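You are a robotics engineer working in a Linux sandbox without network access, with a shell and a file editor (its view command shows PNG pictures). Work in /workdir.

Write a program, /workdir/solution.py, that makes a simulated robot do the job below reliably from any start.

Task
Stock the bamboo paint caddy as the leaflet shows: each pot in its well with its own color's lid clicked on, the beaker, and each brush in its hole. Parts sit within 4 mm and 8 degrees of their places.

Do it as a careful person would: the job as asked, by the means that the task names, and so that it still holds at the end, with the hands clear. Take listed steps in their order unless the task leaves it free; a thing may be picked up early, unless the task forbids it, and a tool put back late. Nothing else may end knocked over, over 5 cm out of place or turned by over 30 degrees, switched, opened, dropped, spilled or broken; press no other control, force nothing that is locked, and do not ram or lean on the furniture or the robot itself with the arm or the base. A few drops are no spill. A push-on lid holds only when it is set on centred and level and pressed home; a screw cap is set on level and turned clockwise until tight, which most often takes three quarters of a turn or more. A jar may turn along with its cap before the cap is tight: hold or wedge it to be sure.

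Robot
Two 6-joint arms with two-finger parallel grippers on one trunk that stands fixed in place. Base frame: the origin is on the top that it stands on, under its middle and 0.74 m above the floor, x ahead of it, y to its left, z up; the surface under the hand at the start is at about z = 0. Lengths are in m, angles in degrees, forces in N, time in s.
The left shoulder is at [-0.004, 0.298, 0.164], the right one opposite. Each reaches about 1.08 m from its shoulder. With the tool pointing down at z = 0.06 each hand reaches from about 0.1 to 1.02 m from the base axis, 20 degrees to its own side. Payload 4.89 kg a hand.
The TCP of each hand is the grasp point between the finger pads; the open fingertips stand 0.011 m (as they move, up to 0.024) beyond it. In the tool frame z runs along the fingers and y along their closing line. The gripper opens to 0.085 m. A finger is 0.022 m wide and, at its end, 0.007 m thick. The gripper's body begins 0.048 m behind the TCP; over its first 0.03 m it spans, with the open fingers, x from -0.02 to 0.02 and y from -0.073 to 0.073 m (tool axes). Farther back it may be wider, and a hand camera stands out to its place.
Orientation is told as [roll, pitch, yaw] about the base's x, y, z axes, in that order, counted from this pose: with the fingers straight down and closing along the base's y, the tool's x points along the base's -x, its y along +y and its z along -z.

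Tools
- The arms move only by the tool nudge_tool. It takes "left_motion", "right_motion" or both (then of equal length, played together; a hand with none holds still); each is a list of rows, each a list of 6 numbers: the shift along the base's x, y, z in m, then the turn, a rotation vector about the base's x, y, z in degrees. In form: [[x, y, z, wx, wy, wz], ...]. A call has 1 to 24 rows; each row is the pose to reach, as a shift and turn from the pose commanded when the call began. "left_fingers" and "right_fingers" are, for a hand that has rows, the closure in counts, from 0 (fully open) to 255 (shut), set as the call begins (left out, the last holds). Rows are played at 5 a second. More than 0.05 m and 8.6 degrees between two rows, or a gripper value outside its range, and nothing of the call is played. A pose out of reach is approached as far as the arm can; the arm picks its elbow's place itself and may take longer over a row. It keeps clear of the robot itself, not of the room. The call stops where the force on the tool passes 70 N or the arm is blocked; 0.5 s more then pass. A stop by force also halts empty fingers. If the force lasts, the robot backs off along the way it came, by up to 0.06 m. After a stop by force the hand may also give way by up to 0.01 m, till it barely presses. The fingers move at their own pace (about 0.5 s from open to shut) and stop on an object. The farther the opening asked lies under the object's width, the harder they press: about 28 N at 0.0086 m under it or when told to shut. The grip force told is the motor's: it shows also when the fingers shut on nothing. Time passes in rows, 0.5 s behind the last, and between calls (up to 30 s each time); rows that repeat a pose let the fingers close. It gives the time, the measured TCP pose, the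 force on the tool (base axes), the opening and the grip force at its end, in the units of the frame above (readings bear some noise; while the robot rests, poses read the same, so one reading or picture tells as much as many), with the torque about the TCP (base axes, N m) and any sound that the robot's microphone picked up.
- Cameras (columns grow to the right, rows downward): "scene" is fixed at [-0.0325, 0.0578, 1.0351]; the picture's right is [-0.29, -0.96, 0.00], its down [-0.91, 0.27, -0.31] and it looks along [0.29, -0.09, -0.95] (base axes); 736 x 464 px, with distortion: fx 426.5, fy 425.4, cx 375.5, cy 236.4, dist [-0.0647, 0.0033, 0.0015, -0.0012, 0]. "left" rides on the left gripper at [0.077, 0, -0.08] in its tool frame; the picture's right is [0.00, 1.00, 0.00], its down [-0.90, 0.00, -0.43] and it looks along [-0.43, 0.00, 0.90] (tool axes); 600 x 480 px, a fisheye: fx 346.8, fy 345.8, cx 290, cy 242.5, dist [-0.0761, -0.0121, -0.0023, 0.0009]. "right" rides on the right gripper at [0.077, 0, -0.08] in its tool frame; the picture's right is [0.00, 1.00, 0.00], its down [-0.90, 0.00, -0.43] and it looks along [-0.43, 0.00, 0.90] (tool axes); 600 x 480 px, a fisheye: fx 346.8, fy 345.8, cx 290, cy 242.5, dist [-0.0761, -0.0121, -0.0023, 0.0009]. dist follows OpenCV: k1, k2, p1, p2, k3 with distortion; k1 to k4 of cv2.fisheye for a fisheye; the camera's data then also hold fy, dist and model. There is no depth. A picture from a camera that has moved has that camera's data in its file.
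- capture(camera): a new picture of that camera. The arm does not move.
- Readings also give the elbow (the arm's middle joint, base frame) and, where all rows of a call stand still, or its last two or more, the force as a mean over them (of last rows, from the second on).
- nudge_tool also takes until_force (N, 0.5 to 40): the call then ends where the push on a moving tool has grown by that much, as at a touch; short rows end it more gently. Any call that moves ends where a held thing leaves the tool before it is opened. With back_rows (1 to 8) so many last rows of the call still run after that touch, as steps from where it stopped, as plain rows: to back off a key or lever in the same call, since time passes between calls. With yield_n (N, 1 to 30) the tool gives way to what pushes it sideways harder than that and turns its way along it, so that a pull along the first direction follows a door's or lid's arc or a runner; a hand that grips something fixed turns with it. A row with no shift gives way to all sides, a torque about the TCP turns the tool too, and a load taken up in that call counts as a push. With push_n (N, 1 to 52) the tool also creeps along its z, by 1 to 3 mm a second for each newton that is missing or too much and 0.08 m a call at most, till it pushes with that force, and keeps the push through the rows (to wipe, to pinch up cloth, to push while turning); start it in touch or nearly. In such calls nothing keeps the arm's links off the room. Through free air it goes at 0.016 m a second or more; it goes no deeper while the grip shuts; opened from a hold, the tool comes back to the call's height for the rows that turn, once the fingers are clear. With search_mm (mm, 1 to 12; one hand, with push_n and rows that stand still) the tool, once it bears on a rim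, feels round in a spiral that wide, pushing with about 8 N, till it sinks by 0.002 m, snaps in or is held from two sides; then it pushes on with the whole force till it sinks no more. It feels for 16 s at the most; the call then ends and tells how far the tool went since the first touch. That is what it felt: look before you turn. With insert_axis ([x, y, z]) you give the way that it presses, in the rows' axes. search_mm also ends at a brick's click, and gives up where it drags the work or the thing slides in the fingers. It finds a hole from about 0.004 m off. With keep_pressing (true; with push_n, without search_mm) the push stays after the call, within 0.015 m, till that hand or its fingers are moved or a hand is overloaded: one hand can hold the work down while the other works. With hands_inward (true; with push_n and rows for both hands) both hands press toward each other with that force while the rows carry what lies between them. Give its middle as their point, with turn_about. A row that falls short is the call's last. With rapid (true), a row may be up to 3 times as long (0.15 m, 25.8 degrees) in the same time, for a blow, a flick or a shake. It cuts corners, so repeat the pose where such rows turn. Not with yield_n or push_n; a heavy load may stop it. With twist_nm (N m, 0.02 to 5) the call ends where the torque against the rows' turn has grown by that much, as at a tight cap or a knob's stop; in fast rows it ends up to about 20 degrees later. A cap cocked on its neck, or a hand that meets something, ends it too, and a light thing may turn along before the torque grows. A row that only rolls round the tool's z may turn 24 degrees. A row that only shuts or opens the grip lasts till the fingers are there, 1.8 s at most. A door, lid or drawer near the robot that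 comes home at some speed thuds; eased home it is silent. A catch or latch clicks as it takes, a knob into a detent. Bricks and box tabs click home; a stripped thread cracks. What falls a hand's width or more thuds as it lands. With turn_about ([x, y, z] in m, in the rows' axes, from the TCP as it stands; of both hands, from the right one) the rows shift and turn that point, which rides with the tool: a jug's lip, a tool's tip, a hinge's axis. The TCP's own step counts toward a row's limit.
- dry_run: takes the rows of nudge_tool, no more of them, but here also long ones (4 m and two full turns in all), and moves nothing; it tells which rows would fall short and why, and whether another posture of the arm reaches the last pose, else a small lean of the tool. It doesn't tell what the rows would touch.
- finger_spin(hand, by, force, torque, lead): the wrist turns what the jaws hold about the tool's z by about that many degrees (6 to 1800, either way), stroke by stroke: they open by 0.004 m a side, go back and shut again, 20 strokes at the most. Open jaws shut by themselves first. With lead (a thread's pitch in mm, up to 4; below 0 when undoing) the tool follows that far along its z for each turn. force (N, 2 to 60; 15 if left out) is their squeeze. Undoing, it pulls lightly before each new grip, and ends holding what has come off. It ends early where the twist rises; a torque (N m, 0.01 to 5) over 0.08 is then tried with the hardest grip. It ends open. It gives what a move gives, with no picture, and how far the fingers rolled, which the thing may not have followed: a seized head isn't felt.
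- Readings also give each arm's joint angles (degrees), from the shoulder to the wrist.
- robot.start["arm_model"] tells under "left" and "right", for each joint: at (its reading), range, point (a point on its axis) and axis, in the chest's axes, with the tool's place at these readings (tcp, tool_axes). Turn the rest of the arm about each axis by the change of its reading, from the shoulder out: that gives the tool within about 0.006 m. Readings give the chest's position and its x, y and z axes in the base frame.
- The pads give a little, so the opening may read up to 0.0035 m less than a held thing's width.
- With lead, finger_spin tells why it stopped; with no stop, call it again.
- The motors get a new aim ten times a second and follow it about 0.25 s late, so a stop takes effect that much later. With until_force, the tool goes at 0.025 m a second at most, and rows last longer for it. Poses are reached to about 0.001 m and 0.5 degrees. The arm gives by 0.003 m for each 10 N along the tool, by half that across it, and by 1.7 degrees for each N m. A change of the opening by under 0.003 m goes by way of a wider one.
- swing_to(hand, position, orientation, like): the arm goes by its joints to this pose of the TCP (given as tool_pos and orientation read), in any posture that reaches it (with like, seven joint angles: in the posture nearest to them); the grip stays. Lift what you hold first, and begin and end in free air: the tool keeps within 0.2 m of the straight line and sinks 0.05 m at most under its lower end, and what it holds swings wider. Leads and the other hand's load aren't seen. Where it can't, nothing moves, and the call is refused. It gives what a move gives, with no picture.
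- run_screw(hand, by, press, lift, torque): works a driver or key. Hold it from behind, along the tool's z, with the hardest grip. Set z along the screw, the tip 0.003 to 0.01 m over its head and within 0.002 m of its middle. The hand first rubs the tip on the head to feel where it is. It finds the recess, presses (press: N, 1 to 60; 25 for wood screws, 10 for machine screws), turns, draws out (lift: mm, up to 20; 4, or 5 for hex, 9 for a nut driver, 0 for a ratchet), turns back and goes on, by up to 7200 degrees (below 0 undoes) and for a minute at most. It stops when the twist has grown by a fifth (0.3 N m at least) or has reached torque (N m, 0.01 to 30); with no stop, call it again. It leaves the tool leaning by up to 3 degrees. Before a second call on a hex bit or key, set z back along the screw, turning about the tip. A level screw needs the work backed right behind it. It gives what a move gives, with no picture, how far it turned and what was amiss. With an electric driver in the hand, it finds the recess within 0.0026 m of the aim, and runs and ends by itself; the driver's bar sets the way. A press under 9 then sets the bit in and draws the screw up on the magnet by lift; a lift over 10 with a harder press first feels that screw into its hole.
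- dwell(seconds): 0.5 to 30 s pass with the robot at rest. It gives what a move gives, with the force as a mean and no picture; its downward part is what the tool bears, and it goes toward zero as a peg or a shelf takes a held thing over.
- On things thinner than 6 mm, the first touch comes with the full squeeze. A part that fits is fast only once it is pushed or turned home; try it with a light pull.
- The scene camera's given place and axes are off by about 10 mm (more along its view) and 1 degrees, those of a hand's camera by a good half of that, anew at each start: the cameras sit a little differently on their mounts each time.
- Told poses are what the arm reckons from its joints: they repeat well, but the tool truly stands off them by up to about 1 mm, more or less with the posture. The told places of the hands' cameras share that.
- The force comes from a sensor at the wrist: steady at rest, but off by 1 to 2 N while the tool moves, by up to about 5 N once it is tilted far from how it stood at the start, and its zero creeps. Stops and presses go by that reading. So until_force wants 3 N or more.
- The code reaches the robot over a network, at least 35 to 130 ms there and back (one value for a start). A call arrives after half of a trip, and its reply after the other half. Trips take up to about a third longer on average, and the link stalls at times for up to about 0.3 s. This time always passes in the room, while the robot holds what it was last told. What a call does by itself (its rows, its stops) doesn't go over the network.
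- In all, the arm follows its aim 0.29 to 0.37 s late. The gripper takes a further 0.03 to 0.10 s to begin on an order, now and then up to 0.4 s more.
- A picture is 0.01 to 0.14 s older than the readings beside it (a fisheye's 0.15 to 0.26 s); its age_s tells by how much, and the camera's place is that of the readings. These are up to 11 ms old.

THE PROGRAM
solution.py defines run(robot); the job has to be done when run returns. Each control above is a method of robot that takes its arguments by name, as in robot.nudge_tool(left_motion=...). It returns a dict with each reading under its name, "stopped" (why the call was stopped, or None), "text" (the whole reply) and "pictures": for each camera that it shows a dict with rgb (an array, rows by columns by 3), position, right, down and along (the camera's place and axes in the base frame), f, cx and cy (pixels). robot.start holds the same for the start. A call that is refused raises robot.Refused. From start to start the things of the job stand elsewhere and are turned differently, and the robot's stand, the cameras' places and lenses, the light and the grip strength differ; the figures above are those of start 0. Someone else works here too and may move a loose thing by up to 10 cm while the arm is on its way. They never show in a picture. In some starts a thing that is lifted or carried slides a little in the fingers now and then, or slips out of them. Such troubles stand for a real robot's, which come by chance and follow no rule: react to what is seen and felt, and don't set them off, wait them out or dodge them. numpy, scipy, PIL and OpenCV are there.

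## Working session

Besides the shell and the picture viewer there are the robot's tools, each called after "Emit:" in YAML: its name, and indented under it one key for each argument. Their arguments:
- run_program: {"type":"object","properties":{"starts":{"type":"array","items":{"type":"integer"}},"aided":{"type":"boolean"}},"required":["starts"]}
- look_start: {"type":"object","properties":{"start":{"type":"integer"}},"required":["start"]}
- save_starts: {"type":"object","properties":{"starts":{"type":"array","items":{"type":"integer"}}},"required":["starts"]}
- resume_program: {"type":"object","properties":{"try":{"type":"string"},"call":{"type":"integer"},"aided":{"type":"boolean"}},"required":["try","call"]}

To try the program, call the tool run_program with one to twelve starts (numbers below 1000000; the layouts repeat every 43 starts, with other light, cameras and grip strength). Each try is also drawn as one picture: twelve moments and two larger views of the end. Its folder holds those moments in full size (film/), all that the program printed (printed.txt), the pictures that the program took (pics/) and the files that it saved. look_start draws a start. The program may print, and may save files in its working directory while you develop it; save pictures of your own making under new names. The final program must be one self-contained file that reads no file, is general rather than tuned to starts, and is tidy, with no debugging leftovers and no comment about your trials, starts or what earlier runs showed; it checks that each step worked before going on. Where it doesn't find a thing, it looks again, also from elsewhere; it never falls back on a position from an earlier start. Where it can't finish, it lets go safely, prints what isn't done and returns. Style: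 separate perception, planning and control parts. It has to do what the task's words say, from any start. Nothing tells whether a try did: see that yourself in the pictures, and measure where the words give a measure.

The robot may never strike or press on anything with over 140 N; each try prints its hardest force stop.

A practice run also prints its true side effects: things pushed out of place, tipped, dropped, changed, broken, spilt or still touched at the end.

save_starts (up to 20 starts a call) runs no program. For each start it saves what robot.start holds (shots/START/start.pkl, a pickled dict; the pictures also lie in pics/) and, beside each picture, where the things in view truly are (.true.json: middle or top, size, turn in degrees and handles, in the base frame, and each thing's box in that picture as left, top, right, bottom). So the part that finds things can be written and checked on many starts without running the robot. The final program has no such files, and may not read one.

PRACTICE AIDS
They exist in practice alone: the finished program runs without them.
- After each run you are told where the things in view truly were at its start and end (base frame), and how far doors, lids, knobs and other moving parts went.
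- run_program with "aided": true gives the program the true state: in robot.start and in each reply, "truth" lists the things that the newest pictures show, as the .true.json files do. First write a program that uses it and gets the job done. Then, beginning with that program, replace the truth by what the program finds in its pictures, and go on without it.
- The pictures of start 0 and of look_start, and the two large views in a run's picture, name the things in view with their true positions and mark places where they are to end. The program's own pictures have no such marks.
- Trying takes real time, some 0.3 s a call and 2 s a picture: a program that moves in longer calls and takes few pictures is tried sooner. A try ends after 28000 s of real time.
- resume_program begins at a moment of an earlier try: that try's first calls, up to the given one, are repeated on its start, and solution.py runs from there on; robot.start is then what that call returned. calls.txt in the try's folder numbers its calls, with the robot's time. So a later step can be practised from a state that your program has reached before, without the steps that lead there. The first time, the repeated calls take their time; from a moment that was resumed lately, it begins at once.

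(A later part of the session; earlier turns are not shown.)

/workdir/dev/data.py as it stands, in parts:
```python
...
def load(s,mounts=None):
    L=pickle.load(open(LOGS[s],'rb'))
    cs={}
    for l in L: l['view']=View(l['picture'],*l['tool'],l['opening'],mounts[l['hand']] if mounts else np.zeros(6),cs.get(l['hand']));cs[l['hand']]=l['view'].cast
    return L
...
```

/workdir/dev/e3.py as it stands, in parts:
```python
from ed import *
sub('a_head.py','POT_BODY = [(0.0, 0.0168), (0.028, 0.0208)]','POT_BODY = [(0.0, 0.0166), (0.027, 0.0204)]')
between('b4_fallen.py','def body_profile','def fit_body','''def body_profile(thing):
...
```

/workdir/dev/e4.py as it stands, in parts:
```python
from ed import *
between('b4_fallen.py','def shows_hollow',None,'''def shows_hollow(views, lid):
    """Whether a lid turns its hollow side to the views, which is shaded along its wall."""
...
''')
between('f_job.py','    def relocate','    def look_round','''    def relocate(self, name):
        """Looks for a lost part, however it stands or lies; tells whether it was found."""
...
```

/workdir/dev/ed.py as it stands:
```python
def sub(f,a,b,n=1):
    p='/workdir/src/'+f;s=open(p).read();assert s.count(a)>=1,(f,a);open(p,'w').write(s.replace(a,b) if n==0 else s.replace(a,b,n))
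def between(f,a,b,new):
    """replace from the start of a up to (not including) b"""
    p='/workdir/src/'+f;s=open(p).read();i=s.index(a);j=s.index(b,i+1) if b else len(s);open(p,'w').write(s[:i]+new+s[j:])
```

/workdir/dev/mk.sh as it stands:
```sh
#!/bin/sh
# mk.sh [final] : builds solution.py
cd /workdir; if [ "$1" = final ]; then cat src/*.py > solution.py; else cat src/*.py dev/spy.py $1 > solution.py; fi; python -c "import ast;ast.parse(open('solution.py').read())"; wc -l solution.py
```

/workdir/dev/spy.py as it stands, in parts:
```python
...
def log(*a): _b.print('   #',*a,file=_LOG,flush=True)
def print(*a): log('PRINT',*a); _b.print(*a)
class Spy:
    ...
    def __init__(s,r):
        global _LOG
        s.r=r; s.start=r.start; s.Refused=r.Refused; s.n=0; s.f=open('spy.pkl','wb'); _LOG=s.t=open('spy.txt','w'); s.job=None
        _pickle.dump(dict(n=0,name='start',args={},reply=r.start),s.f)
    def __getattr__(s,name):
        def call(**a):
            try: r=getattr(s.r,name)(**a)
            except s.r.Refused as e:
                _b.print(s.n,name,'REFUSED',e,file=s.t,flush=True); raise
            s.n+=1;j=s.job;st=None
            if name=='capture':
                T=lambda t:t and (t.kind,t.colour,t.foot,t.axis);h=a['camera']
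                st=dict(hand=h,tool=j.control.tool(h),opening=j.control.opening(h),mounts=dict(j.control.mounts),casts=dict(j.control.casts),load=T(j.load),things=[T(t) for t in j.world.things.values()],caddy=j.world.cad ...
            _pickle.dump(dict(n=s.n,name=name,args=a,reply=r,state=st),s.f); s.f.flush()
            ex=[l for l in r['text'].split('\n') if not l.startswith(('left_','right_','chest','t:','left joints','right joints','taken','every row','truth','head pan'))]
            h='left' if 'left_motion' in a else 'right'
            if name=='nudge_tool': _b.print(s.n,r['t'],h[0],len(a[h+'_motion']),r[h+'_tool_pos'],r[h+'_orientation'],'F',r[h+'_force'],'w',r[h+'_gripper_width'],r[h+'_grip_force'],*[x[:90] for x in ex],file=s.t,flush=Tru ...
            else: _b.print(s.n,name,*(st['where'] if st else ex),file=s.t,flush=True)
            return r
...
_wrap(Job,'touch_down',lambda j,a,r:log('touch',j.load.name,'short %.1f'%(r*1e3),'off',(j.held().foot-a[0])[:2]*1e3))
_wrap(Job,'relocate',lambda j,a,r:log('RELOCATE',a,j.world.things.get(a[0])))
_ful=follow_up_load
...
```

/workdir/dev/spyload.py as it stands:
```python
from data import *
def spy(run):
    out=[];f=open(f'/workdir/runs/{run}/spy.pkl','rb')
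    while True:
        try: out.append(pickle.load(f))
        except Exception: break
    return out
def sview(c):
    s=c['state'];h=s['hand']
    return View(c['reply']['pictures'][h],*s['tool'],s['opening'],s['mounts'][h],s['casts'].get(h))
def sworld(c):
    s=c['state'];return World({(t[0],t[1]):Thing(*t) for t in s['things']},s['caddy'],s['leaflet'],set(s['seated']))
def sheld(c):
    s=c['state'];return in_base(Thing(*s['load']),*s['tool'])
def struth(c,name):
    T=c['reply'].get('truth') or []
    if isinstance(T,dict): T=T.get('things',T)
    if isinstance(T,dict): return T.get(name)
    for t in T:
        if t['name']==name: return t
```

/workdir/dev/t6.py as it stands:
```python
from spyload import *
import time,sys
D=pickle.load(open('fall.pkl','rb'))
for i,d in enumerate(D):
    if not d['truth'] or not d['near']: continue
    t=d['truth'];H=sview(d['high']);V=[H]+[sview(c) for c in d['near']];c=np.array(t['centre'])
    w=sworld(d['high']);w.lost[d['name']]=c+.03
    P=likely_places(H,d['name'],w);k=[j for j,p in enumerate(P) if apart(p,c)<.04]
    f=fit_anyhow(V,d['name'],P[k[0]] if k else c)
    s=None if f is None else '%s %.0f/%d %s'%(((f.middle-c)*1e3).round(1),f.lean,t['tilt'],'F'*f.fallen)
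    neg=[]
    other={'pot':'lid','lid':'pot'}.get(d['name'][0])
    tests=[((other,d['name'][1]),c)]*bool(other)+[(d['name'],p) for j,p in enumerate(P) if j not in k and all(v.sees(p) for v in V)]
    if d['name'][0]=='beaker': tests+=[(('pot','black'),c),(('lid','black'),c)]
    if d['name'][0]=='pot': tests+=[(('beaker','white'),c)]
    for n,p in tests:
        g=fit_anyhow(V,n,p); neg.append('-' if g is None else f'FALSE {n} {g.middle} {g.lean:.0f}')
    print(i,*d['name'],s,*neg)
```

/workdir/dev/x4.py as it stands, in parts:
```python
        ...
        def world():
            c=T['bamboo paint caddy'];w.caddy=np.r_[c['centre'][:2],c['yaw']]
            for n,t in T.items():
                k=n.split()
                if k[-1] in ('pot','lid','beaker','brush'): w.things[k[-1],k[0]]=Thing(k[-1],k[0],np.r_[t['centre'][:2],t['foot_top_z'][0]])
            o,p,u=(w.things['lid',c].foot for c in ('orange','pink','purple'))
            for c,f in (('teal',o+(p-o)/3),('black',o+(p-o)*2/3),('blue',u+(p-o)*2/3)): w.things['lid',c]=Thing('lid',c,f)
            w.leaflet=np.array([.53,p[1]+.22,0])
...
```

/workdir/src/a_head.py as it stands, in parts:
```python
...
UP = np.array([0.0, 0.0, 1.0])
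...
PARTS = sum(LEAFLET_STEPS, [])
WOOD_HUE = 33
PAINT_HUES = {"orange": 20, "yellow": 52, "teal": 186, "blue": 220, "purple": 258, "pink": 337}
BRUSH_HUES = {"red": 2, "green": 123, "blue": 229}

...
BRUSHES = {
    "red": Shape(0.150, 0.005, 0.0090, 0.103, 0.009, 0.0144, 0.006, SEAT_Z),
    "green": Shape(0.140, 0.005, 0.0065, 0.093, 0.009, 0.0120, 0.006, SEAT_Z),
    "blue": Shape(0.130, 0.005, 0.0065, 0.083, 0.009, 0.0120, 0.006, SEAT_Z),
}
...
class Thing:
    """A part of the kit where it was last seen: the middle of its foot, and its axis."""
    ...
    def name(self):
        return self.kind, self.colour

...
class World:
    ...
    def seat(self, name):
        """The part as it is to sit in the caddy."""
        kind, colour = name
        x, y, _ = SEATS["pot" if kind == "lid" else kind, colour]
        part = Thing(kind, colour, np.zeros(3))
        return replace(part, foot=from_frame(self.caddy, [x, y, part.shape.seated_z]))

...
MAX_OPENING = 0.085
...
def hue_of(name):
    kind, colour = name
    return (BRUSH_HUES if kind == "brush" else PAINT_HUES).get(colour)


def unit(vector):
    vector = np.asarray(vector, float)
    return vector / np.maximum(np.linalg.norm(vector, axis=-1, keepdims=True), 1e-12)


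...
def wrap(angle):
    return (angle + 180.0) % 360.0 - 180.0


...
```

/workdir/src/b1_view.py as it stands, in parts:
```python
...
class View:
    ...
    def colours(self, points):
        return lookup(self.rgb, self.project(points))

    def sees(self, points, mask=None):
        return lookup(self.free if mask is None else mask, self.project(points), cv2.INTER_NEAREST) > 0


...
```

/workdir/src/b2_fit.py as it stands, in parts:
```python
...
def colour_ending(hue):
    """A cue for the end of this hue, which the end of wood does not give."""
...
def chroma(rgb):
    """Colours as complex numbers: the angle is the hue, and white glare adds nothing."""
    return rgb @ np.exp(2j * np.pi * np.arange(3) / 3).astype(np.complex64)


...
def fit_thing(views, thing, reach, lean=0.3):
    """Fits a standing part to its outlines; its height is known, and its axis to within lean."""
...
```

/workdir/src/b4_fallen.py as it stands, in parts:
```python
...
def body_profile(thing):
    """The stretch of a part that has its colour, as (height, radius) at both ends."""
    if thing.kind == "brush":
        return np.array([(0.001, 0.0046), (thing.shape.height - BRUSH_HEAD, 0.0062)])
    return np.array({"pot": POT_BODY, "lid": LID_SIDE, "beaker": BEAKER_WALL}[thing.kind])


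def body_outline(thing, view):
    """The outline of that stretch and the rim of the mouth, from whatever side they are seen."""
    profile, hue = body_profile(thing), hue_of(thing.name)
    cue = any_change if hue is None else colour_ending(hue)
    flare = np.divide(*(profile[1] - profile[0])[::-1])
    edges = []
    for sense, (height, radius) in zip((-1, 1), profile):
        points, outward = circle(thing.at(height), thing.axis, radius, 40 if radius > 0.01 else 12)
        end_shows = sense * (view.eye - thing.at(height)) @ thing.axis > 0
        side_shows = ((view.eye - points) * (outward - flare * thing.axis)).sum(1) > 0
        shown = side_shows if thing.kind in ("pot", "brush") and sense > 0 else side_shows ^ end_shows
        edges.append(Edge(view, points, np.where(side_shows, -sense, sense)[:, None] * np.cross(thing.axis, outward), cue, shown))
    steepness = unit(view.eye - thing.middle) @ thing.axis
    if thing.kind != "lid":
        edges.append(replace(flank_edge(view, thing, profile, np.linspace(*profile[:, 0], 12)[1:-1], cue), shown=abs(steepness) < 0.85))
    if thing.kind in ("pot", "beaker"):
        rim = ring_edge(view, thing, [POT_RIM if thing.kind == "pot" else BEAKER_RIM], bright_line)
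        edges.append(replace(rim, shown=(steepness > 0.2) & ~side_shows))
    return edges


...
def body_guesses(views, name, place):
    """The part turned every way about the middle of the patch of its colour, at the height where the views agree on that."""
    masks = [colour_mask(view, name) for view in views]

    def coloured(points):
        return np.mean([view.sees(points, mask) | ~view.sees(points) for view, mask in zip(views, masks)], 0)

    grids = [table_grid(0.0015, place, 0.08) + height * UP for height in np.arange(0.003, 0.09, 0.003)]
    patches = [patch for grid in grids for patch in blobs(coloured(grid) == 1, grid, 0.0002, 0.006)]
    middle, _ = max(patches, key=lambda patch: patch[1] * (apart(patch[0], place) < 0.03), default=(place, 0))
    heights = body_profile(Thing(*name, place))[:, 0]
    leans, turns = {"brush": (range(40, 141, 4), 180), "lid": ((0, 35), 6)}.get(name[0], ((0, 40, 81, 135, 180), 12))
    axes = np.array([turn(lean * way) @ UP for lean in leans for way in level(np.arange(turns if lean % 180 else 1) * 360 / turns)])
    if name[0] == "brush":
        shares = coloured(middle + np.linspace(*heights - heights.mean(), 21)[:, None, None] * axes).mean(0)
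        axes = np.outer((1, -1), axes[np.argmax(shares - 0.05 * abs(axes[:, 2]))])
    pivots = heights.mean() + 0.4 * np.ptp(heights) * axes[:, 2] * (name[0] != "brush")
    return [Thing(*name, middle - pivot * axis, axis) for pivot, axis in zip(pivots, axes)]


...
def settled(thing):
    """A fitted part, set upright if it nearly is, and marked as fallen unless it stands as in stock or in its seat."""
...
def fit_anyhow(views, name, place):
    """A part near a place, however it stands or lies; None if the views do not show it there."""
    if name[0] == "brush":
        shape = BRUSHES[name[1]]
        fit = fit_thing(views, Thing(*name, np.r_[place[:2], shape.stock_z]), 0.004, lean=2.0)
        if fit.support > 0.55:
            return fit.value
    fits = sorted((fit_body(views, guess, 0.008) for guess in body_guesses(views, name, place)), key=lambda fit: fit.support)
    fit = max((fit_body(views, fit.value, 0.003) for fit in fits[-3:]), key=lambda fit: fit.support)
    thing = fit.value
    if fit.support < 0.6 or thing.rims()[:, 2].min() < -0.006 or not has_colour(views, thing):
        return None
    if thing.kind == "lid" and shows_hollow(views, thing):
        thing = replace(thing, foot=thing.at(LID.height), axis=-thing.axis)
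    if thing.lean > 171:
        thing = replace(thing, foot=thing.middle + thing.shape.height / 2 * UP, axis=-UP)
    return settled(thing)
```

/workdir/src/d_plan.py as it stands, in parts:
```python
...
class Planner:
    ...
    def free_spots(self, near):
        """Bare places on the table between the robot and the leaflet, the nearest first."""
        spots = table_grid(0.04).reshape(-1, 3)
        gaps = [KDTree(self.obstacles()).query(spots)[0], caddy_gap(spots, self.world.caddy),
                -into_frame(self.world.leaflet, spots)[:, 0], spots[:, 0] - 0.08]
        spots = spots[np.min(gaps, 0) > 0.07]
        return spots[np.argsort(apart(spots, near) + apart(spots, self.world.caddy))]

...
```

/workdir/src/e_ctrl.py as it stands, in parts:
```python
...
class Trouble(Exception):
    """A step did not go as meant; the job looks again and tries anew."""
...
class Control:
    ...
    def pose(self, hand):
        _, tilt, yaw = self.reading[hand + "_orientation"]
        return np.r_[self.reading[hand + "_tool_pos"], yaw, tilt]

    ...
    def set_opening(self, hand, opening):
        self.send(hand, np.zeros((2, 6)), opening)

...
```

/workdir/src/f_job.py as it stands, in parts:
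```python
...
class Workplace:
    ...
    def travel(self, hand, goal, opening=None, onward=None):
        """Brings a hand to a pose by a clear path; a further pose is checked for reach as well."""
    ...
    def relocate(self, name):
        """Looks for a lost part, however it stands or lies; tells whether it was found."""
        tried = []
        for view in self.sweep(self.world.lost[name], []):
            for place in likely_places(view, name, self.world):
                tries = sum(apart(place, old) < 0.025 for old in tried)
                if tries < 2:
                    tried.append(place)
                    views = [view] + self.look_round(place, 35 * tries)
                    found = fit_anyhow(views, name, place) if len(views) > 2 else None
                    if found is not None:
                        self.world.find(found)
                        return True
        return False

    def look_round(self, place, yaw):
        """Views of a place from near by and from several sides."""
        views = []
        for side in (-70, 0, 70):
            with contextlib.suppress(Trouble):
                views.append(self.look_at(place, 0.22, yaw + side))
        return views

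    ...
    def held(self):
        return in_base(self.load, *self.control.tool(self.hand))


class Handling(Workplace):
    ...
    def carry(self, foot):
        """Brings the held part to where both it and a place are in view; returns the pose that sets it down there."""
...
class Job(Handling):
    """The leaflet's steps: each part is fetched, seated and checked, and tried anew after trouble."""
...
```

```bash
cd /workdir/dev; cat > e5.py <<'E'
from ed import *
between('b4_fallen.py','''    if name[0] == "brush":
        shape = BRUSHES''','    fits = sorted(','''    if name[0] != "lid":
        height = Thing(*name, place).shape.height
        fit = fit_thing(views, Thing(*name, place - height / 2 * UP), 0.004, lean=2.0)
        if fit.support > 0.65 and fit.in_view > 0.3 and not settled(fit.value).fallen:
            return fit.value
''')
sub('b4_fallen.py','''    profile, hue = body_profile(thing), hue_of(thing.name)
    cue = any_change if hue is None else colour_ending(hue)
''','''    profile = body_profile(thing)
    cue = {"white": any_change, "black": brightening}.get(thing.colour) or colour_ending(hue_of(thing.name))
''')
sub('f_job.py','''                    views = [view] + self.look_round(place, 35 * tries)
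                    found = fit_anyhow(views, name, place) if len(views) > 2 else None''','''                    views = self.look_round(place, 35 * tries)
                    found = fit_anyhow(views, name, place) if len(views) > 1 else None''')
E
python e5.py; sed -i 's/V=\[H\]+/V=/' t6.py; OMP_NUM_THREADS=1 python t6.py | grep -i "none\|false\|beaker\|brush\|pot"
```

```text
0 pot black [-0.4 -0.6 -0.1] 0/0  - -
1 pot purple None - -
2 pot orange [-0.1 -0.  -0. ] 0/0 F - -
3 pot yellow [-0.1 -0.4 -1. ] 81/81 F - -
11 beaker white [-0.6 -0.1 -0.1] 0/0  - - -
12 pot pink [ 0.2  0.6 -0.2] 82/81 F - -
13 pot yellow [0.8 0.6 0.1] 37/38 F - -
21 beaker white [-0.1  0.4 -0.1] 0/0  - - -
22 brush blue [-0.4  0.4 -0.5] 90/89 F
23 brush green [ 0.5 -0.9 -0.1] 1/0 
24 brush red [ 0.5 -0.1 -1. ] 95/95 F
25 pot blue [-0.6  1.  -0.2] 180/180 F - -
26 pot pink [ 0.7  0.6 -0.3] 180/180 F - -
27 pot orange [-0.5  1.1  0.2] 82/81 F - -
35 beaker white [ 0.2 -0.2 -0.5] 84/84 F - - - - -
36 brush blue None
37 brush green [-0.   0.4 -0.4] 90/90 F -
38 brush red [ 1.4 -0.1  0. ] 3/3 
```

```bash
cd /workdir/dev; cat > t7.py <<'E'
from spyload import *
import collections
H=collections.defaultdict(list)
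for r in sorted(os.path.basename(p) for p in glob.glob('../runs/01[1245]_*')):
    C=[c for c in spy(r) if c['name']=='capture']
    for c in C[12::3]:
        if c['state']['load']: continue
        v=sview(c)
        for t in c['reply'].get('truth') or []:
            k=t['name'].split()
            if k[-1] not in('pot','lid','brush'): continue
            p=np.array(t['centre'])+(0.011*UP if k[-1]=='pot' and t['tilt']==0 else -.02*UP if k[-1]=='brush' and t['tilt']<9 else 0)
            if k[-1]=='pot' and ('lid',k[0]) in c['state']['seated']: continue
            P=p+np.random.uniform(-1,1,(20,3))*[1,1,0]*(.002 if k[-1]=='brush' else .008)
            if v.sees(P).all() and (unit(v.eye-p)[2]>.8 or k[-1]=='brush') and np.linalg.norm(v.eye-p)<.4:
                rgb=v.colours(P);s=chroma(rgb)/(rgb.max(-1)+25);s=np.median(s.real)+1j*np.median(s.imag)
                H[k[0],k[-1],t['tilt']>30].append((np.angle(s,deg=True),abs(s)))
for k in sorted(H):
    a=np.array(H[k]);h=hue_of((k[1],k[0])) or 0
    print(*k,len(a),h,np.percentile(wrap(a[:,0]-h),[3,25,50,75,97]).round(0),np.percentile(a[:,1],[3,50,97]))
E
OMP_NUM_THREADS=1 python t7.py
```

```text
black lid False 1 0 [-5. -5. -5. -5. -5.] [0.02 0.02 0.02]
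black pot False 77 0 [-157. -129.  -83.    7.   52.] [0.   0.02 0.07]
blue brush False 71 229 [ -2.  -1.   1.   3. 160.] [0.11 0.52 0.61]
blue brush True 5 229 [-42. -41. -41.  -1.  -1.] [0.51 0.56 0.66]
blue lid False 7 220 [6. 7. 7. 8. 9.] [0.52 0.57 0.59]
blue pot False 63 220 [6. 7. 7. 8. 9.] [0.49 0.57 0.62]
blue pot True 10 220 [5. 6. 6. 6. 8.] [0.55 0.61 0.62]
green brush False 88 123 [-36. -15.  -6.  -2.   2.] [0.25 0.44 0.5 ]
green brush True 2 123 [-1. -0.  1.  2.  3.] [0.41 0.47 0.53]
orange lid False 83 20 [-3.  2.  4.  5.  7.] [0.4  0.61 0.67]
orange lid True 1 20 [2. 2. 2. 2. 2.] [0.65 0.65 0.65]
orange pot False 83 20 [1. 3. 4. 5. 6.] [0.44 0.62 0.67]
orange pot True 5 20 [0. 5. 5. 5. 5.] [0.3  0.66 0.66]
pink lid False 52 337 [-7. -0.  1.  2.  5.] [0.29 0.48 0.49]
pink pot False 71 337 [0. 1. 2. 4. 7.] [0.37 0.48 0.5 ]
pink pot True 13 337 [-1. -0.  1.  4.  4.] [0.39 0.49 0.5 ]
purple lid False 58 258 [-2.  9. 11. 13. 17.] [0.3  0.46 0.49]
purple lid True 9 258 [13. 76. 77. 78. 81.] [0.33 0.41 0.48]
purple pot False 78 258 [10. 12. 13. 14. 16.] [0.35 0.45 0.49]
purple pot True 5 258 [-19.  12.  16.  17.  17.] [0.06 0.47 0.49]
red brush False 74 2 [-0.  1.  2.  4. 10.] [0.42 0.62 0.68]
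red brush True 1 2 [-1. -1. -1. -1. -1.] [0.64 0.64 0.64]
teal lid False 1 186 [-2. -2. -2. -2. -2.] [0.6 0.6 0.6]
teal pot False 81 186 [-4. -3. -2. -2. -1.] [0.31 0.58 0.66]
yellow lid False 58 52 [-1. -0.  0.  1.  1.] [0.41 0.66 0.74]
yellow lid True 4 52 [-1. -1. -1. -1. -1.] [0.66 0.69 0.71]
yellow pot False 59 52 [-3. -2. -1. -1.  1.] [0.52 0.68 0.75]
yellow pot True 15 52 [-3. -1. -0.  1.  7.] [0.09 0.68 0.77]
```

```bash
cd /workdir/dev; cat > e6.py <<'E'
from ed import *
sub('a_head.py','{"orange": 20, "yellow": 52, "teal": 186, "blue": 220, "purple": 258, "pink": 337}','{"orange": 23, "yellow": 51, "teal": 184, "blue": 227, "purple": 270, "pink": 338}')
sub('a_head.py','{"red": 2, "green": 123, "blue": 229}','{"red": 3, "green": 121, "blue": 229}')
E
python e6.py; OMP_NUM_THREADS=1 python t6.py | grep -i "none\|false\|orange"
cat > drop2.py <<'E'


_seat=Job.seat; _dropped=set()
def _dseat(self):
    name=self.load.name; k=int(abs(self.world.leaflet[0])*1e3); i=PARTS.index(name); rng=np.random.default_rng(k+i)
    how={'pot':['tilt',0,'caddy',0,'tilt',0,0][(i+k)%7],'lid':['flat',0,'tilt',0,'caddy',0,0][(i+k)%7],'beaker':'tilt','brush':['flat',0,'tilt'][(i+k)%3]}[name[0]]
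    if not how or name in _dropped: return _seat(self)
    _dropped.add(name)
    spot=self.world.seat(name).foot if how=='caddy' else self.planner.free_spots(self.held().foot)[rng.integers(6)]
    self.carry(spot)
    p=self.control.pose(self.hand)
    if how=='tilt': p[4]+=rng.choice([35,45])*(-1 if p[4]>5 else 1); p[2]+=.02; self.travel(self.hand,p)
    log('DROP',name,how)
    self.control.set_opening(self.hand,MAX_OPENING)
    raise Trouble('DROPPED '+how)
Job.seat=_dseat
E
cat >> spy.py <<'E'
def _truth(job,name):
    for t in job.control.robot.seen:
        k=t['name'].split()
        if (k[-1],k[0])==name: return t['centre'],t['tilt']
E
python - <<'E'
s=open('/workdir/dev/spy.py').read()
s=s.replace("s.job=None\n","s.job=None; s.seen=[]\n",1).replace("                T=lambda t","                s.seen=r.get('truth') or []\n                T=lambda t",1)
s=s.replace("log('RELOCATE',a,j.world.things.get(a[0]))","log('RELOCATE',a[0],r and (j.world.things[a[0]].middle*1e3,round(j.world.things[a[0]].lean),j.world.things[a[0]].fallen),_truth(j,a[0]))")
open('/workdir/dev/spy.py','w').write(s)
E
cd ..; sh dev/mk.sh dev/drop2.py; python -c "import solution"
```

```text
2 pot orange [-0.1 -0.  -0. ] 0/0 F - -
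9 lid orange [-0.6 -0.3 -0.2] 0/0  -
19 lid orange [-0.4  0.   1.7] 167/168 F - -
27 pot orange [-0.5  1.1  0.3] 82/81 F - -
33 lid orange [-0.5  0.2  0. ] 11/11 F -
36 brush blue None
2102 solution.py
```

Emit:
run_program:
  starts: [3,11,1]
  aided: true

```text
start 3: the program ran to its end; ended at 1402 s after 702 calls; force stops 0; side effects: none; picture: runs/016_start3/film.png
truly, at the start (base frame, m): bamboo paint caddy middle [0.38, -0.065, 0.012], turned -90.0 degrees; yellow paint pot middle [0.237, 0.036, 0.018], turned 124.0 degrees; orange paint pot middle [0.104, 0.129, 0.018], turned -25.0 degrees; pink paint pot middle [0.51, 0.183, 0.018], turned 66.0 degrees; purple paint pot middle [0.205, -0.125, 0.018], turned 107.0 degrees; blue paint pot middle [0.502, -0.027, 0.018], turned -40.0 degrees; teal paint pot middle [0.22, 0.174, 0.018], turned 179.0 degrees; black paint pot middle [0.354, 0.143, 0.018], turned -172.0 degrees; white beaker middle [0.369, 0.235, 0.031], turned 164.0 degrees; red mop brush middle [0.381, -0.444, 0.081], turned -87.0 degrees; green filbert brush middle [0.321, -0.447, 0.076], turned -87.0 degrees; blue detail brush middle [0.441, -0.441, 0.071], turned -87.0 degrees; yellow pot lid middle [0.263, -0.362, 0.024], turned -86.0 degrees; orange pot lid middle [0.18, -0.29, 0.024], turned -86.0 degrees; pink pot lid middle [0.413, -0.274, 0.024], turned -86.0 degrees; purple pot lid middle [0.185, -0.368, 0.024], turned -86.0 degrees
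truly, at the end (base frame, m): bamboo paint caddy middle [0.38, -0.065, 0.012], turned -90.0 degrees; yellow paint pot middle [0.341, 0.058, 0.026], turned 32.0 degrees; orange paint pot middle [0.342, -0.006, 0.026], turned -122.0 degrees; pink paint pot middle [0.342, -0.071, 0.026], turned 26.0 degrees; purple paint pot middle [0.342, -0.136, 0.026], turned 112.0 degrees; blue paint pot middle [0.414, 0.059, 0.026], turned -40.0 degrees; teal paint pot middle [0.414, -0.005, 0.026], turned 164.0 degrees; black paint pot middle [0.415, -0.071, 0.026], turned 168.0 degrees; white beaker middle [0.414, -0.138, 0.039], turned -142.0 degrees; red mop brush middle [0.381, -0.444, 0.081], turned -87.0 degrees; green filbert brush middle [0.445, -0.21, 0.03], turned -104.0 degrees; blue detail brush middle [0.334, -0.199, 0.073], turned -47.0 degrees; yellow pot lid middle [0.341, 0.058, 0.043], turned -65.0 degrees; orange pot lid middle [0.342, -0.006, 0.043], turned -24.0 degrees; pink pot lid middle [0.342, -0.071, 0.043], turned -85.0 degrees; purple pot lid middle [0.342, -0.136, 0.043], turned -23.0 degrees
teal pot: there is no room to set it down
purple pot: DROPPED caddy
orange pot: DROPPED tilt
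yellow pot: stopped in row 6 (right hand): the held thing left the tool; the commanded pose is now the measured one
teal lid: DROPPED flat
purple lid: DROPPED tilt
orange lid: DROPPED caddy
white beaker: DROPPED tilt
green brush: DROPPED tilt
green brush: there is no room to set it down
green brush: it does not show in its place
green brush: there is no room to set it down
green brush: there is no room to set it down
green brush: there is no room to set it down
green brush: there is no room to set it down
green brush: there is no room to set it down
green brush: there is no room to set it down
green brush: there is no room to set it down
red brush: neither hand can bring it to its place
red brush: neither hand can bring it to its place
red brush: neither hand can bring it to its place
red brush: neither hand can bring it to its place
red brush: neither hand can bring it to its place
red brush: neither hand can bring it to its place
red brush: neither hand can bring it to its place
red brush: neither hand can bring it to its place
red brush: neither hand can bring it to its place
red brush: neither hand can bring it to its place
Not done: green brush, red brush

start 11: the program ran to its end; ended at 1576 s after 767 calls; force stops 0; side effects: none; picture: runs/016_start11/film.png
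truly, at the start (base frame, m): bamboo paint caddy middle [0.353, -0.057, 0.012], turned -75.0 degrees; yellow paint pot middle [0.151, 0.163, 0.018], turned 159.0 degrees; orange paint pot middle [0.529, 0.162, 0.018], turned -77.0 degrees; pink paint pot middle [0.335, 0.295, 0.018], turned 81.0 degrees; purple paint pot middle [0.416, 0.208, 0.018], turned -29.0 degrees; blue paint pot middle [0.142, -0.013, 0.018], turned 107.0 degrees; teal paint pot middle [0.648, 0.222, 0.018], turned -84.0 degrees; black paint pot middle [0.268, 0.193, 0.018], turned -74.0 degrees; white beaker middle [0.185, 0.262, 0.031], turned -60.0 degrees; red mop brush middle [0.499, -0.444, 0.081], turned -95.0 degrees; green filbert brush middle [0.439, -0.438, 0.076], turned -95.0 degrees; blue detail brush middle [0.559, -0.449, 0.071], turned -95.0 degrees; yellow pot lid middle [0.318, -0.361, 0.024], turned -89.0 degrees; orange pot lid middle [0.239, -0.284, 0.024], turned -89.0 degrees; pink pot lid middle [0.473, -0.28, 0.024], turned -89.0 degrees; purple pot lid middle [0.24, -0.362, 0.024], turned -89.0 degrees
truly, at the end (base frame, m): bamboo paint caddy middle [0.353, -0.057, 0.012], turned -75.0 degrees; yellow paint pot middle [0.284, 0.051, 0.026], turned 165.0 degrees; orange paint pot middle [0.301, -0.01, 0.026], turned -108.0 degrees; pink paint pot middle [0.318, -0.074, 0.026], turned 31.0 degrees; purple paint pot middle [0.336, -0.135, 0.026], turned -173.0 degrees; blue paint pot middle [0.354, 0.071, 0.026], turned 127.0 degrees; teal paint pot middle [0.37, 0.008, 0.026], turned -118.0 degrees; white beaker middle [0.407, -0.119, 0.039], turned 153.0 degrees; red mop brush middle [0.499, -0.444, 0.081], turned -95.0 degrees; green filbert brush middle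 [0.19, -0.041, 0.007], turned 8.0 degrees; blue detail brush middle [0.397, -0.216, 0.007], turned -81.0 degrees; yellow pot lid middle [0.284, 0.051, 0.043], turned -75.0 degrees; orange pot lid middle [0.301, -0.01, 0.043], turned -59.0 degrees; pink pot lid middle [0.318, -0.074, 0.043], turned -79.0 degrees; purple pot lid middle [0.336, -0.135, 0.043], turned -4.0 degrees; blue pot lid middle [0.354, 0.071, 0.043], turned -9.0 degrees
teal pot: DROPPED caddy
purple pot: DROPPED tilt
yellow pot: DROPPED tilt
yellow pot: it moved while the hand came down
yellow pot: it needs another approach
teal lid: DROPPED tilt
purple lid: DROPPED caddy
yellow lid: DROPPED flat
white beaker: DROPPED tilt
blue brush: DROPPED tilt
blue brush: there is no room to set it down
blue brush: it does not go home
blue brush: the fingers do not hold it
blue brush: neither hand can bring it to its place
blue brush: neither hand can bring it to its place
blue brush: neither hand can bring it to its place
blue brush: neither hand can bring it to its place
blue brush: neither hand can bring it to its place
blue brush: neither hand can bring it to its place
green brush: DROPPED flat
green brush: there is no room to set it down
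green brush: there is no room to set it down
green brush: there is no room to set it down
green brush: there is no room to set it down
green brush: there is no room to set it down
green brush: there is no room to set it down
green brush: there is no room to set it down
green brush: there is no room to set it down
green brush: there is no room to set it down
red brush: neither hand can bring it to its place
red brush: neither hand can bring it to its place
red brush: neither hand can bring it to its place
red brush: neither hand can bring it to its place
red brush: neither hand can bring it to its place
red brush: neither hand can bring it to its place
red brush: neither hand can bring it to its place
red brush: neither hand can bring it to its place
red brush: neither hand can bring it to its place
red brush: neither hand can bring it to its place
Not done: blue brush, green brush, red brush

start 1: the program ran to its end; ended at 1284 s after 630 calls; force stops 0; side effects: none; picture: runs/016_start1/film.png
truly, at the start (base frame, m): bamboo paint caddy middle [0.296, -0.184, 0.012], turned 13.0 degrees; yellow paint pot middle [0.176, 0.14, 0.018], turned -17.0 degrees; orange paint pot middle [0.131, 0.0, 0.018], turned -100.0 degrees; pink paint pot middle [0.336, 0.12, 0.018], turned -86.0 degrees; purple paint pot middle [0.351, 0.051, 0.018], turned -60.0 degrees; blue paint pot middle [0.49, -0.007, 0.018], turned 27.0 degrees; teal paint pot middle [0.237, -0.003, 0.018], turned 22.0 degrees; black paint pot middle [0.415, 0.138, 0.018], turned -129.0 degrees; white beaker middle [0.498, 0.215, 0.031], turned -114.0 degrees; red mop brush middle [0.435, -0.49, 0.081], turned -92.0 degrees; green filbert brush middle [0.375, -0.488,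 0.076], turned -92.0 degrees; blue detail brush middle [0.495, -0.492, 0.071], turned -92.0 degrees; yellow pot lid middle [0.342, -0.413, 0.024], turned -91.0 degrees; orange pot lid middle [0.265, -0.333, 0.024], turned -91.0 degrees; pink pot lid middle [0.499, -0.337, 0.024], turned -91.0 degrees; purple pot lid middle [0.264, -0.411, 0.024], turned -91.0 degrees
truly, at the end (base frame, m): bamboo paint caddy middle [0.296, -0.184, 0.012], turned 13.0 degrees; yellow paint pot middle [0.183, -0.248, 0.026], turned -54.0 degrees; orange paint pot middle [0.247, -0.235, 0.026], turned -120.0 degrees; pink paint pot middle [0.31, -0.22, 0.026], turned -123.0 degrees; purple paint pot middle [0.373, -0.205, 0.026], turned -121.0 degrees; blue paint pot middle [0.168, -0.179, 0.026], turned 36.0 degrees; teal paint pot middle [0.231, -0.164, 0.026], turned 8.0 degrees; black paint pot middle [0.294, -0.149, 0.026], turned -149.0 degrees; white beaker middle [0.361, -0.134, 0.039], turned -132.0 degrees; red mop brush middle [0.435, -0.49, 0.081], turned -92.0 degrees; green filbert brush middle [0.365, 0.036, 0.007], turned -49.0 degrees; blue detail brush middle [0.436, -0.198, 0.073], turned -62.0 degrees; yellow pot lid middle [0.183, -0.248, 0.043], turned -136.0 degrees; orange pot lid middle [0.247, -0.235, 0.043], turned -61.0 degrees; pink pot lid middle [0.31, -0.22, 0.043], turned -67.0 degrees; purple pot lid middle [0.373, -0.205, 0.043], turned -81.0 degrees
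teal pot: DROPPED tilt
pink pot: DROPPED tilt
yellow pot: DROPPED caddy
teal lid: DROPPED caddy
pink lid: DROPPED flat
yellow lid: DROPPED tilt
white beaker: DROPPED tilt
green brush: DROPPED tilt
green brush: there is no room to set it down
green brush: there is no room to set it down
green brush: there is no room to set it down
green brush: there is no room to set it down
green brush: there is no room to set it down
green brush: there is no room to set it down
green brush: there is no room to set it down
green brush: there is no room to set it down
green brush: there is no room to set it down
red brush: neither hand can bring it to its place
red brush: neither hand can bring it to its place
red brush: neither hand can bring it to its place
red brush: neither hand can bring it to its place
red brush: neither hand can bring it to its place
red brush: neither hand can bring it to its place
red brush: neither hand can bring it to its place
red brush: neither hand can bring it to its place
red brush: neither hand can bring it to its place
red brush: neither hand can bring it to its place
Not done: green brush, red brush
```

```bash
cd /workdir; sh dev/mk.sh; grep -h "RELOCATE" runs/016_*/spy.txt | sed 's/array//; s/   # RELOCATE//' | cut -c1-120; for s in 3 11 1; do echo == $s; sed -n "/DROP ('brush'/,\$p" runs/016_start$s/spy.txt | grep "# load\|# touch\|PRINT" | uniq | head -22 | cut -c6-130; done
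```

```text
2086 solution.py
 ('pot', 'teal') (([428.1,  89.8,  18.1]), 0, False) ([0.428, 0.09, 0.018], 0)
 ('pot', 'pink') (([229.1, -15.8,  18.8]), 81, True) ([0.229, -0.016, 0.019], 81)
 ('pot', 'pink') (([360.9,   0.9,  18.2]), 1, False) ([0.361, 0.001, 0.018], 0)
 ('pot', 'yellow') (([ 182.9, -249.1,   26. ]), 0, False) ([0.183, -0.249, 0.026], 0)
 ('lid', 'teal') (([ 231.8, -163.6,   42.9]), 0, False) None
 ('lid', 'pink') (([240.3, -39.9,   4.2]), 0, True) ([0.24, -0.04, 0.004], 0)
 ('lid', 'yellow') (([153.1,  63.6,   5.4]), 180, True) ([0.153, 0.064, 0.004], 180)
 ('lid', 'yellow') (([204.5, -30.1,   4.2]), 0, True) ([0.204, -0.03, 0.004], 0)
 ('beaker', 'white') (([418.7, 127.4,  30.8]), 0, False) ([0.419, 0.127, 0.031], 0)
 ('brush', 'green') (([363. ,  38.3,   5.8]), 93, True) ([0.363, 0.038, 0.007], 90)
 ('pot', 'teal') (([370.8,   7.9,  26. ]), 0, False) ([0.37, 0.009, 0.026], 0)
 ('pot', 'purple') (([273.3, 212.1,  18.3]), 79, True) ([0.273, 0.213, 0.019], 81)
 ('pot', 'yellow') (([147. , -20.6,  17.9]), 1, False) ([0.147, -0.02, 0.018], 0)
 ('lid', 'teal') (([160.8, -50.3,   5.2]), 180, True) None
 ('lid', 'teal') (([ 192.4, -139.5,    4.2]), 0, True) None
 ('lid', 'purple') (([ 336.1, -134.5,   42.9]), 0, False) ([0.336, -0.134, 0.044], 0)
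 ('lid', 'yellow') (([ 200.7, -120.5,    4.2]), 0, True) ([0.2, -0.12, 0.004], 0)
 ('beaker', 'white') (([136.1,  74.2,  23.9]), 84, True) ([0.136, 0.075, 0.024], 84)
 ('beaker', 'white') (([176.4, -64.1,  23.3]), 84, True) ([0.177, -0.064, 0.023], 84)
 ('brush', 'blue') (([213.1, -97.8,   5.7]), 90, True) ([0.214, -0.097, 0.007], 89)
 ('brush', 'blue') (([ 395.9, -216.6,    7.1]), 94, True) ([0.397, -0.216, 0.007], 89)
 ('brush', 'green') (([190.1, -40.7,   4.5]), 92, True) ([0.19, -0.04, 0.007], 90)
 ('pot', 'purple') (([ 342.7, -135.9,   26. ]), 0, False) ([0.342, -0.135, 0.026], 0)
 ('pot', 'orange') (([108. , 164.3,  18.7]), 82, True) ([0.108, 0.164, 0.019], 81)
 ('pot', 'yellow') (([165.3,  91.5,  18.9]), 78, True) ([0.166, 0.091, 0.019], 81)
 ('lid', 'teal') (([ 200.4, -120. ,    4.2]), 0, True) None
 ('lid', 'purple') (([122.2,   7.7,   5.9]), 180, True) ([0.122, 0.008, 0.004], 180)
 ('lid', 'purple') (([205.4, -58.1,   4.2]), 0, True) ([0.205, -0.058, 0.004], 0)
 ('lid', 'orange') (([341.8,  -6.2,  42.9]), 0, False) ([0.342, -0.006, 0.044], 0)
 ('beaker', 'white') (([ 96. , 246.1,  24.4]), 84, True) ([0.096, 0.246, 0.024], 84)
 ('beaker', 'white') (([176.1, 139.4,  24. ]), 85, True) ([0.176, 0.139, 0.024], 84)
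 ('brush', 'green') (([ 215.6, -115.3,    6. ]), 92, True) ([0.216, -0.115, 0.007], 90)
 ('brush', 'green') (([ 445.5, -210.8,   29.5]), 93, True) ([0.446, -0.211, 0.03], 93)
== 3
PRINT green brush: DROPPED tilt
PRINT green brush: there is no room to set it down
load ('brush', 'green') moved [-1.3 -0.1  3.1] [0.5 0. ] tilt -74.6 sup 1.00
touch ('brush', 'green') short -2.0 off [ 0.  -0.3]
PRINT green brush: it does not show in its place
PRINT green brush: there is no room to set it down
PRINT red brush: neither hand can bring it to its place
PRINT Not done: green brush, red brush
== 11
PRINT blue brush: DROPPED tilt
PRINT blue brush: there is no room to set it down
load ('brush', 'blue') moved [-0.4  0.1 -0.3] [ 0. -0.] tilt -75.2 sup 0.98
touch ('brush', 'blue') short 17.5 off [0.1 0. ]
touch ('brush', 'blue') short 15.2 off [0.6 0.3]
touch ('brush', 'blue') short 15.5 off [ 0.3 -0. ]
touch ('brush', 'blue') short 15.6 off [0.1 0.5]
touch ('brush', 'blue') short 15.7 off [-0.6  0.1]
touch ('brush', 'blue') short 15.2 off [0.8 0.3]
touch ('brush', 'blue') short 16.7 off [-0.   0.1]
touch ('brush', 'blue') short 14.4 off [-0.4  0.7]
touch ('brush', 'blue') short 16.2 off [-0.3 -0.1]
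touch ('brush', 'blue') short 16.1 off [0.4 0.4]
touch ('brush', 'blue') short 16.4 off [-0.  -0.3]
touch ('brush', 'blue') short 13.6 off [ 0.3 -0.3]
PRINT blue brush: it does not go home
load ('brush', 'blue') moved [ 2.2 -0.1 -0.7] [-0.4  0. ] tilt -76.8 sup 0.98
touch ('brush', 'blue') short 13.1 off [ 0.2 -0.7]
touch ('brush', 'blue') short 14.3 off [0.  0.2]
touch ('brush', 'blue') short 15.4 off [ 0.3 -0.2]
PRINT blue brush: the fingers do not hold it
PRINT blue brush: neither hand can bring it to its place
== 1
PRINT green brush: DROPPED tilt
PRINT green brush: there is no room to set it down
PRINT red brush: neither hand can bring it to its place
PRINT Not done: green brush, red brush
```

```bash
cd /workdir; sed -n "/RELOCATE ('brush', 'green')/,\$p" runs/016_start1/spy.txt | head -12 | cut -c1-140; echo; grep -B8 -A6 "teal pot: there is no room" runs/016_start3/spy.txt | cut -c1-140
```

```text
   # RELOCATE ('brush', 'green') (array([363. ,  38.3,   5.8]), 93, True) ([0.363, 0.038, 0.007], 90)
593 dry_run
594 967.7 r 18 [0.3856, 0.0569, 0.1016] [0.0, 44.9, 41.1] F [0.4, -0.3, 0.0] w 0.0304 0.1
595 971.6 r 16 [0.3851, 0.0576, 0.0266] [0.0, 44.8, 41.1] F [-0.6, -0.5, 0.3] w 0.0304 0.0
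596 973.7 r 2 [0.3851, 0.0575, 0.0265] [0.0, 44.8, 40.6] F [-0.7, -0.3, 0.0] w 0.0112 36.9
597 975.7 r 6 [0.3848, 0.0574, 0.1014] [0.0, 44.8, 40.6] F [-0.4, -0.5, -0.7] w 0.0112 36.5
   # PRINT green brush: there is no room to set it down
598 978.0 r 7 [0.3849, 0.0568, 0.2011] [0.0, 44.8, 40.6] F [-0.2, -0.4, -0.4] w 0.0112 37.1
   # PRINT green brush: there is no room to set it down
599 979.8 r 4 [0.3849, 0.0571, 0.221] [0.0, 44.8, 40.6] F [-0.2, -0.5, -1.3] w 0.0112 37.1
   # PRINT green brush: there is no room to set it down
600 981.5 r 4 [0.3849, 0.0571, 0.221] [0.0, 44.8, 40.6] F [-0.3, -0.5, -1.3] w 0.0112 36.9

81 capture advance fetch close_in
   # fit confirm ('pot', 'teal') [220.3 174.3  -0. ] [-0.2  0.1  0. ] [ 0. -0.] sup 0.91 view 1.00
82 162.8 l 6 [0.2204, 0.1745, 0.0713] [0.0, -0.3, -30.3] F [-0.2, 0.0, -0.1] w 0.0552 0.2
83 capture advance fetch close_in
   # fit close_in ('pot', 'teal') [220.4 174.6   0. ] [0.1 0.3 0.1] [-0. -0.] sup 0.86 view 1.00
84 164.8 l 6 [0.2203, 0.1744, 0.0431] [0.0, -0.3, -30.3] F [-0.1, 0.0, 0.2] w 0.0552 0.0
85 166.2 l 2 [0.2203, 0.1744, 0.0434] [0.0, -0.3, -30.3] F [-0.1, -0.2, 0.8] w 0.0435 17.9
86 168.1 l 6 [0.2198, 0.1744, 0.1177] [0.0, -0.3, -30.3] F [-0.7, -0.4, -0.8] w 0.0435 17.4
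   # PRINT teal pot: there is no room to set it down
87 169.8 l 4 [0.2198, 0.1743, 0.1177] [0.0, -0.3, -30.3] F [-0.6, -0.4, -1.0] w 0.0435 18.0
88 dry_run
89 172.9 l 11 [0.4137, -0.005, 0.1462] [0.0, -0.1, -39.8] F [-0.7, -0.5, -0.3] w 0.0435 21.1
90 capture advance _dseat seat
   # load ('pot', 'teal') moved [-0.1  0.2  0.1] [0.2 0.1] tilt -0.1 sup 0.87
   # caddy [379.9 -64.4 269.9]
```

```bash
cd /workdir; sed -n "/RELOCATE ('beaker'/,\$p" runs/016_start3/spy.txt | grep -v dry_run | head -11 | cut -c1-130;  echo; sed -n "/RELOCATE ('beaker'.*176/,\$p" runs/016_start3/spy.txt | grep -v dry_run | head -24 | cut -c1-130
```

```text
   # RELOCATE ('beaker', 'white') (array([ 96. , 246.1,  24.4]), 84, True) ([0.096, 0.246, 0.024], 84)
543 874.3 l 10 [0.0794, 0.2607, 0.1052] [0.4, 45.0, -41.1] F [-1.0, -4.4, 0.8] w 0.0672 0.2
544 878.2 l 16 [0.0796, 0.261, 0.0298] [0.4, 45.1, -41.1] F [-0.8, -3.7, 1.0] w 0.0672 0.0
545 880.3 l 2 [0.079, 0.2599, 0.0297] [0.4, 45.0, -41.0] F [-1.1, -3.5, 1.1] w 0.0525 12.9
546 882.2 l 6 [0.0799, 0.2601, 0.1045] [0.3, 45.2, -40.8] F [-0.6, -4.1, -0.1] w 0.0525 13.1
548 885.2 l 10 [0.2202, 0.1032, 0.0929] [-0.4, 54.0, -40.2] F [-1.1, -3.8, 0.3] w 0.0525 13.0
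549 887.2 l 6 [0.1612, 0.1525, 0.1124] [-0.4, 54.0, -40.2] F [-1.1, -4.3, 0.2] w 0.0525 13.1
550 892.5 l 24 [0.1607, 0.153, 0.0361] [-0.4, 54.0, -40.2] F [-1.2, -3.5, 0.2] w 0.0525 13.0 stopped in row 24 (left hand): the fo
551 893.9 l 2 [0.1607, 0.153, 0.0361] [0.4, 54.1, -39.5] F [-0.9, -4.0, 0.7] w 0.0616 0.0
552 895.9 l 6 [0.1611, 0.1528, 0.111] [-0.4, 54.0, -40.2] F [-1.0, -4.6, 0.4] w 0.0616 0.0
554 899.4 l 13 [0.1651, 0.1654, 0.2643] [-0.2, 0.3, -67.0] F [-1.0, -1.7, 0.1] w 0.0851 0.0

   # RELOCATE ('beaker', 'white') (array([176.1, 139.4,  24. ]), 85, True) ([0.176, 0.139, 0.024], 84)
566 917.1 l 12 [0.4356, 0.4393, 0.2839] [0.0, 0.4, 41.6] F [-0.8, -1.5, -0.1] w 0.0851 0.0
567 920.3 l 12 [0.3224, 0.7497, 0.3793] [0.2, -0.1, 70.0] F [-0.6, -1.6, 0.1] w 0.0851 0.0
569 925.5 r 22 [0.1549, 0.1569, 0.1036] [-0.2, -45.0, -39.8] F [2.4, 2.0, -0.1] w 0.0664 0.1
570 929.3 r 15 [0.155, 0.157, 0.0298] [-0.2, -45.0, -39.8] F [1.6, 2.1, 0.3] w 0.0664 0.1
571 930.7 r 2 [0.155, 0.157, 0.0298] [-0.2, -44.9, -39.8] F [1.7, 1.7, 0.5] w 0.0525 12.9
572 932.6 r 6 [0.1548, 0.1572, 0.105] [-0.2, -44.9, -39.8] F [2.4, 1.8, -0.8] w 0.0525 12.7
574 936.2 r 12 [0.2735, 0.144, 0.1881] [0.5, -9.7, 10.3] F [0.3, 0.3, -0.3] w 0.0525 13.2
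575 939.4 r 12 [0.4636, -0.0985, 0.1399] [-0.2, 39.8, 40.0] F [0.1, 1.7, 1.3] w 0.0525 13.2
576 capture advance _dseat seat
   # load ('beaker', 'white') moved [0.  0.1 0.6] [-0. -0.] tilt 39.6 sup 1.00
   # caddy [380.1 -65.  270.1]
577 941.5 r 6 [0.417, -0.1361, 0.1425] [0.0, 39.3, 40.1] F [0.2, 1.2, 1.2] w 0.0525 13.3
578 943.0 r 4 [0.4166, -0.1372, 0.1065] [-0.2, 39.8, 40.0] F [-0.2, 1.4, 1.2] w 0.0525 12.9
579 944.0 r 1 [0.4171, -0.1362, 0.1024] [-0.2, 39.8, 40.0] F [0.4, 1.7, 1.8] w 0.0525 12.2
580 945.4 r 3 [0.4173, -0.1359, 0.0902] [-0.2, 39.8, 40.0] F [0.1, 1.6, 1.6] w 0.0525 12.9
581 948.7 r 16 [0.4174, -0.1363, 0.0685] [-0.2, 39.8, 40.0] F [-0.3, 1.4, 2.5] w 0.0525 12.7 stopped in row 14 (right hand): the f
   # touch ('beaker', 'white') short 1.1 off [0.3 0.2]
582 950.1 r 2 [0.4174, -0.1363, 0.0684] [-0.2, 39.8, 40.0] F [-0.4, 1.6, 1.6] w 0.0616 0.1
583 952.0 r 6 [0.417, -0.1362, 0.1438] [0.3, 39.8, 39.9] F [0.2, 1.3, 0.6] w 0.0616 0.1
584 capture g stock advance
   # fit confirm ('beaker', 'white') [ 414.1 -138.3    8. ] [-0.1  0.6 -0. ] [-0. -0.] sup 0.97 view 1.00
   # STOCKED (('beaker', 'white'),) True 105
586 957.1 r 19 [0.441, -0.4427, 0.1732] [-0.1, 0.2, -19.7] F [0.2, 0.9, 0.2] w 0.0304 0.0
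```

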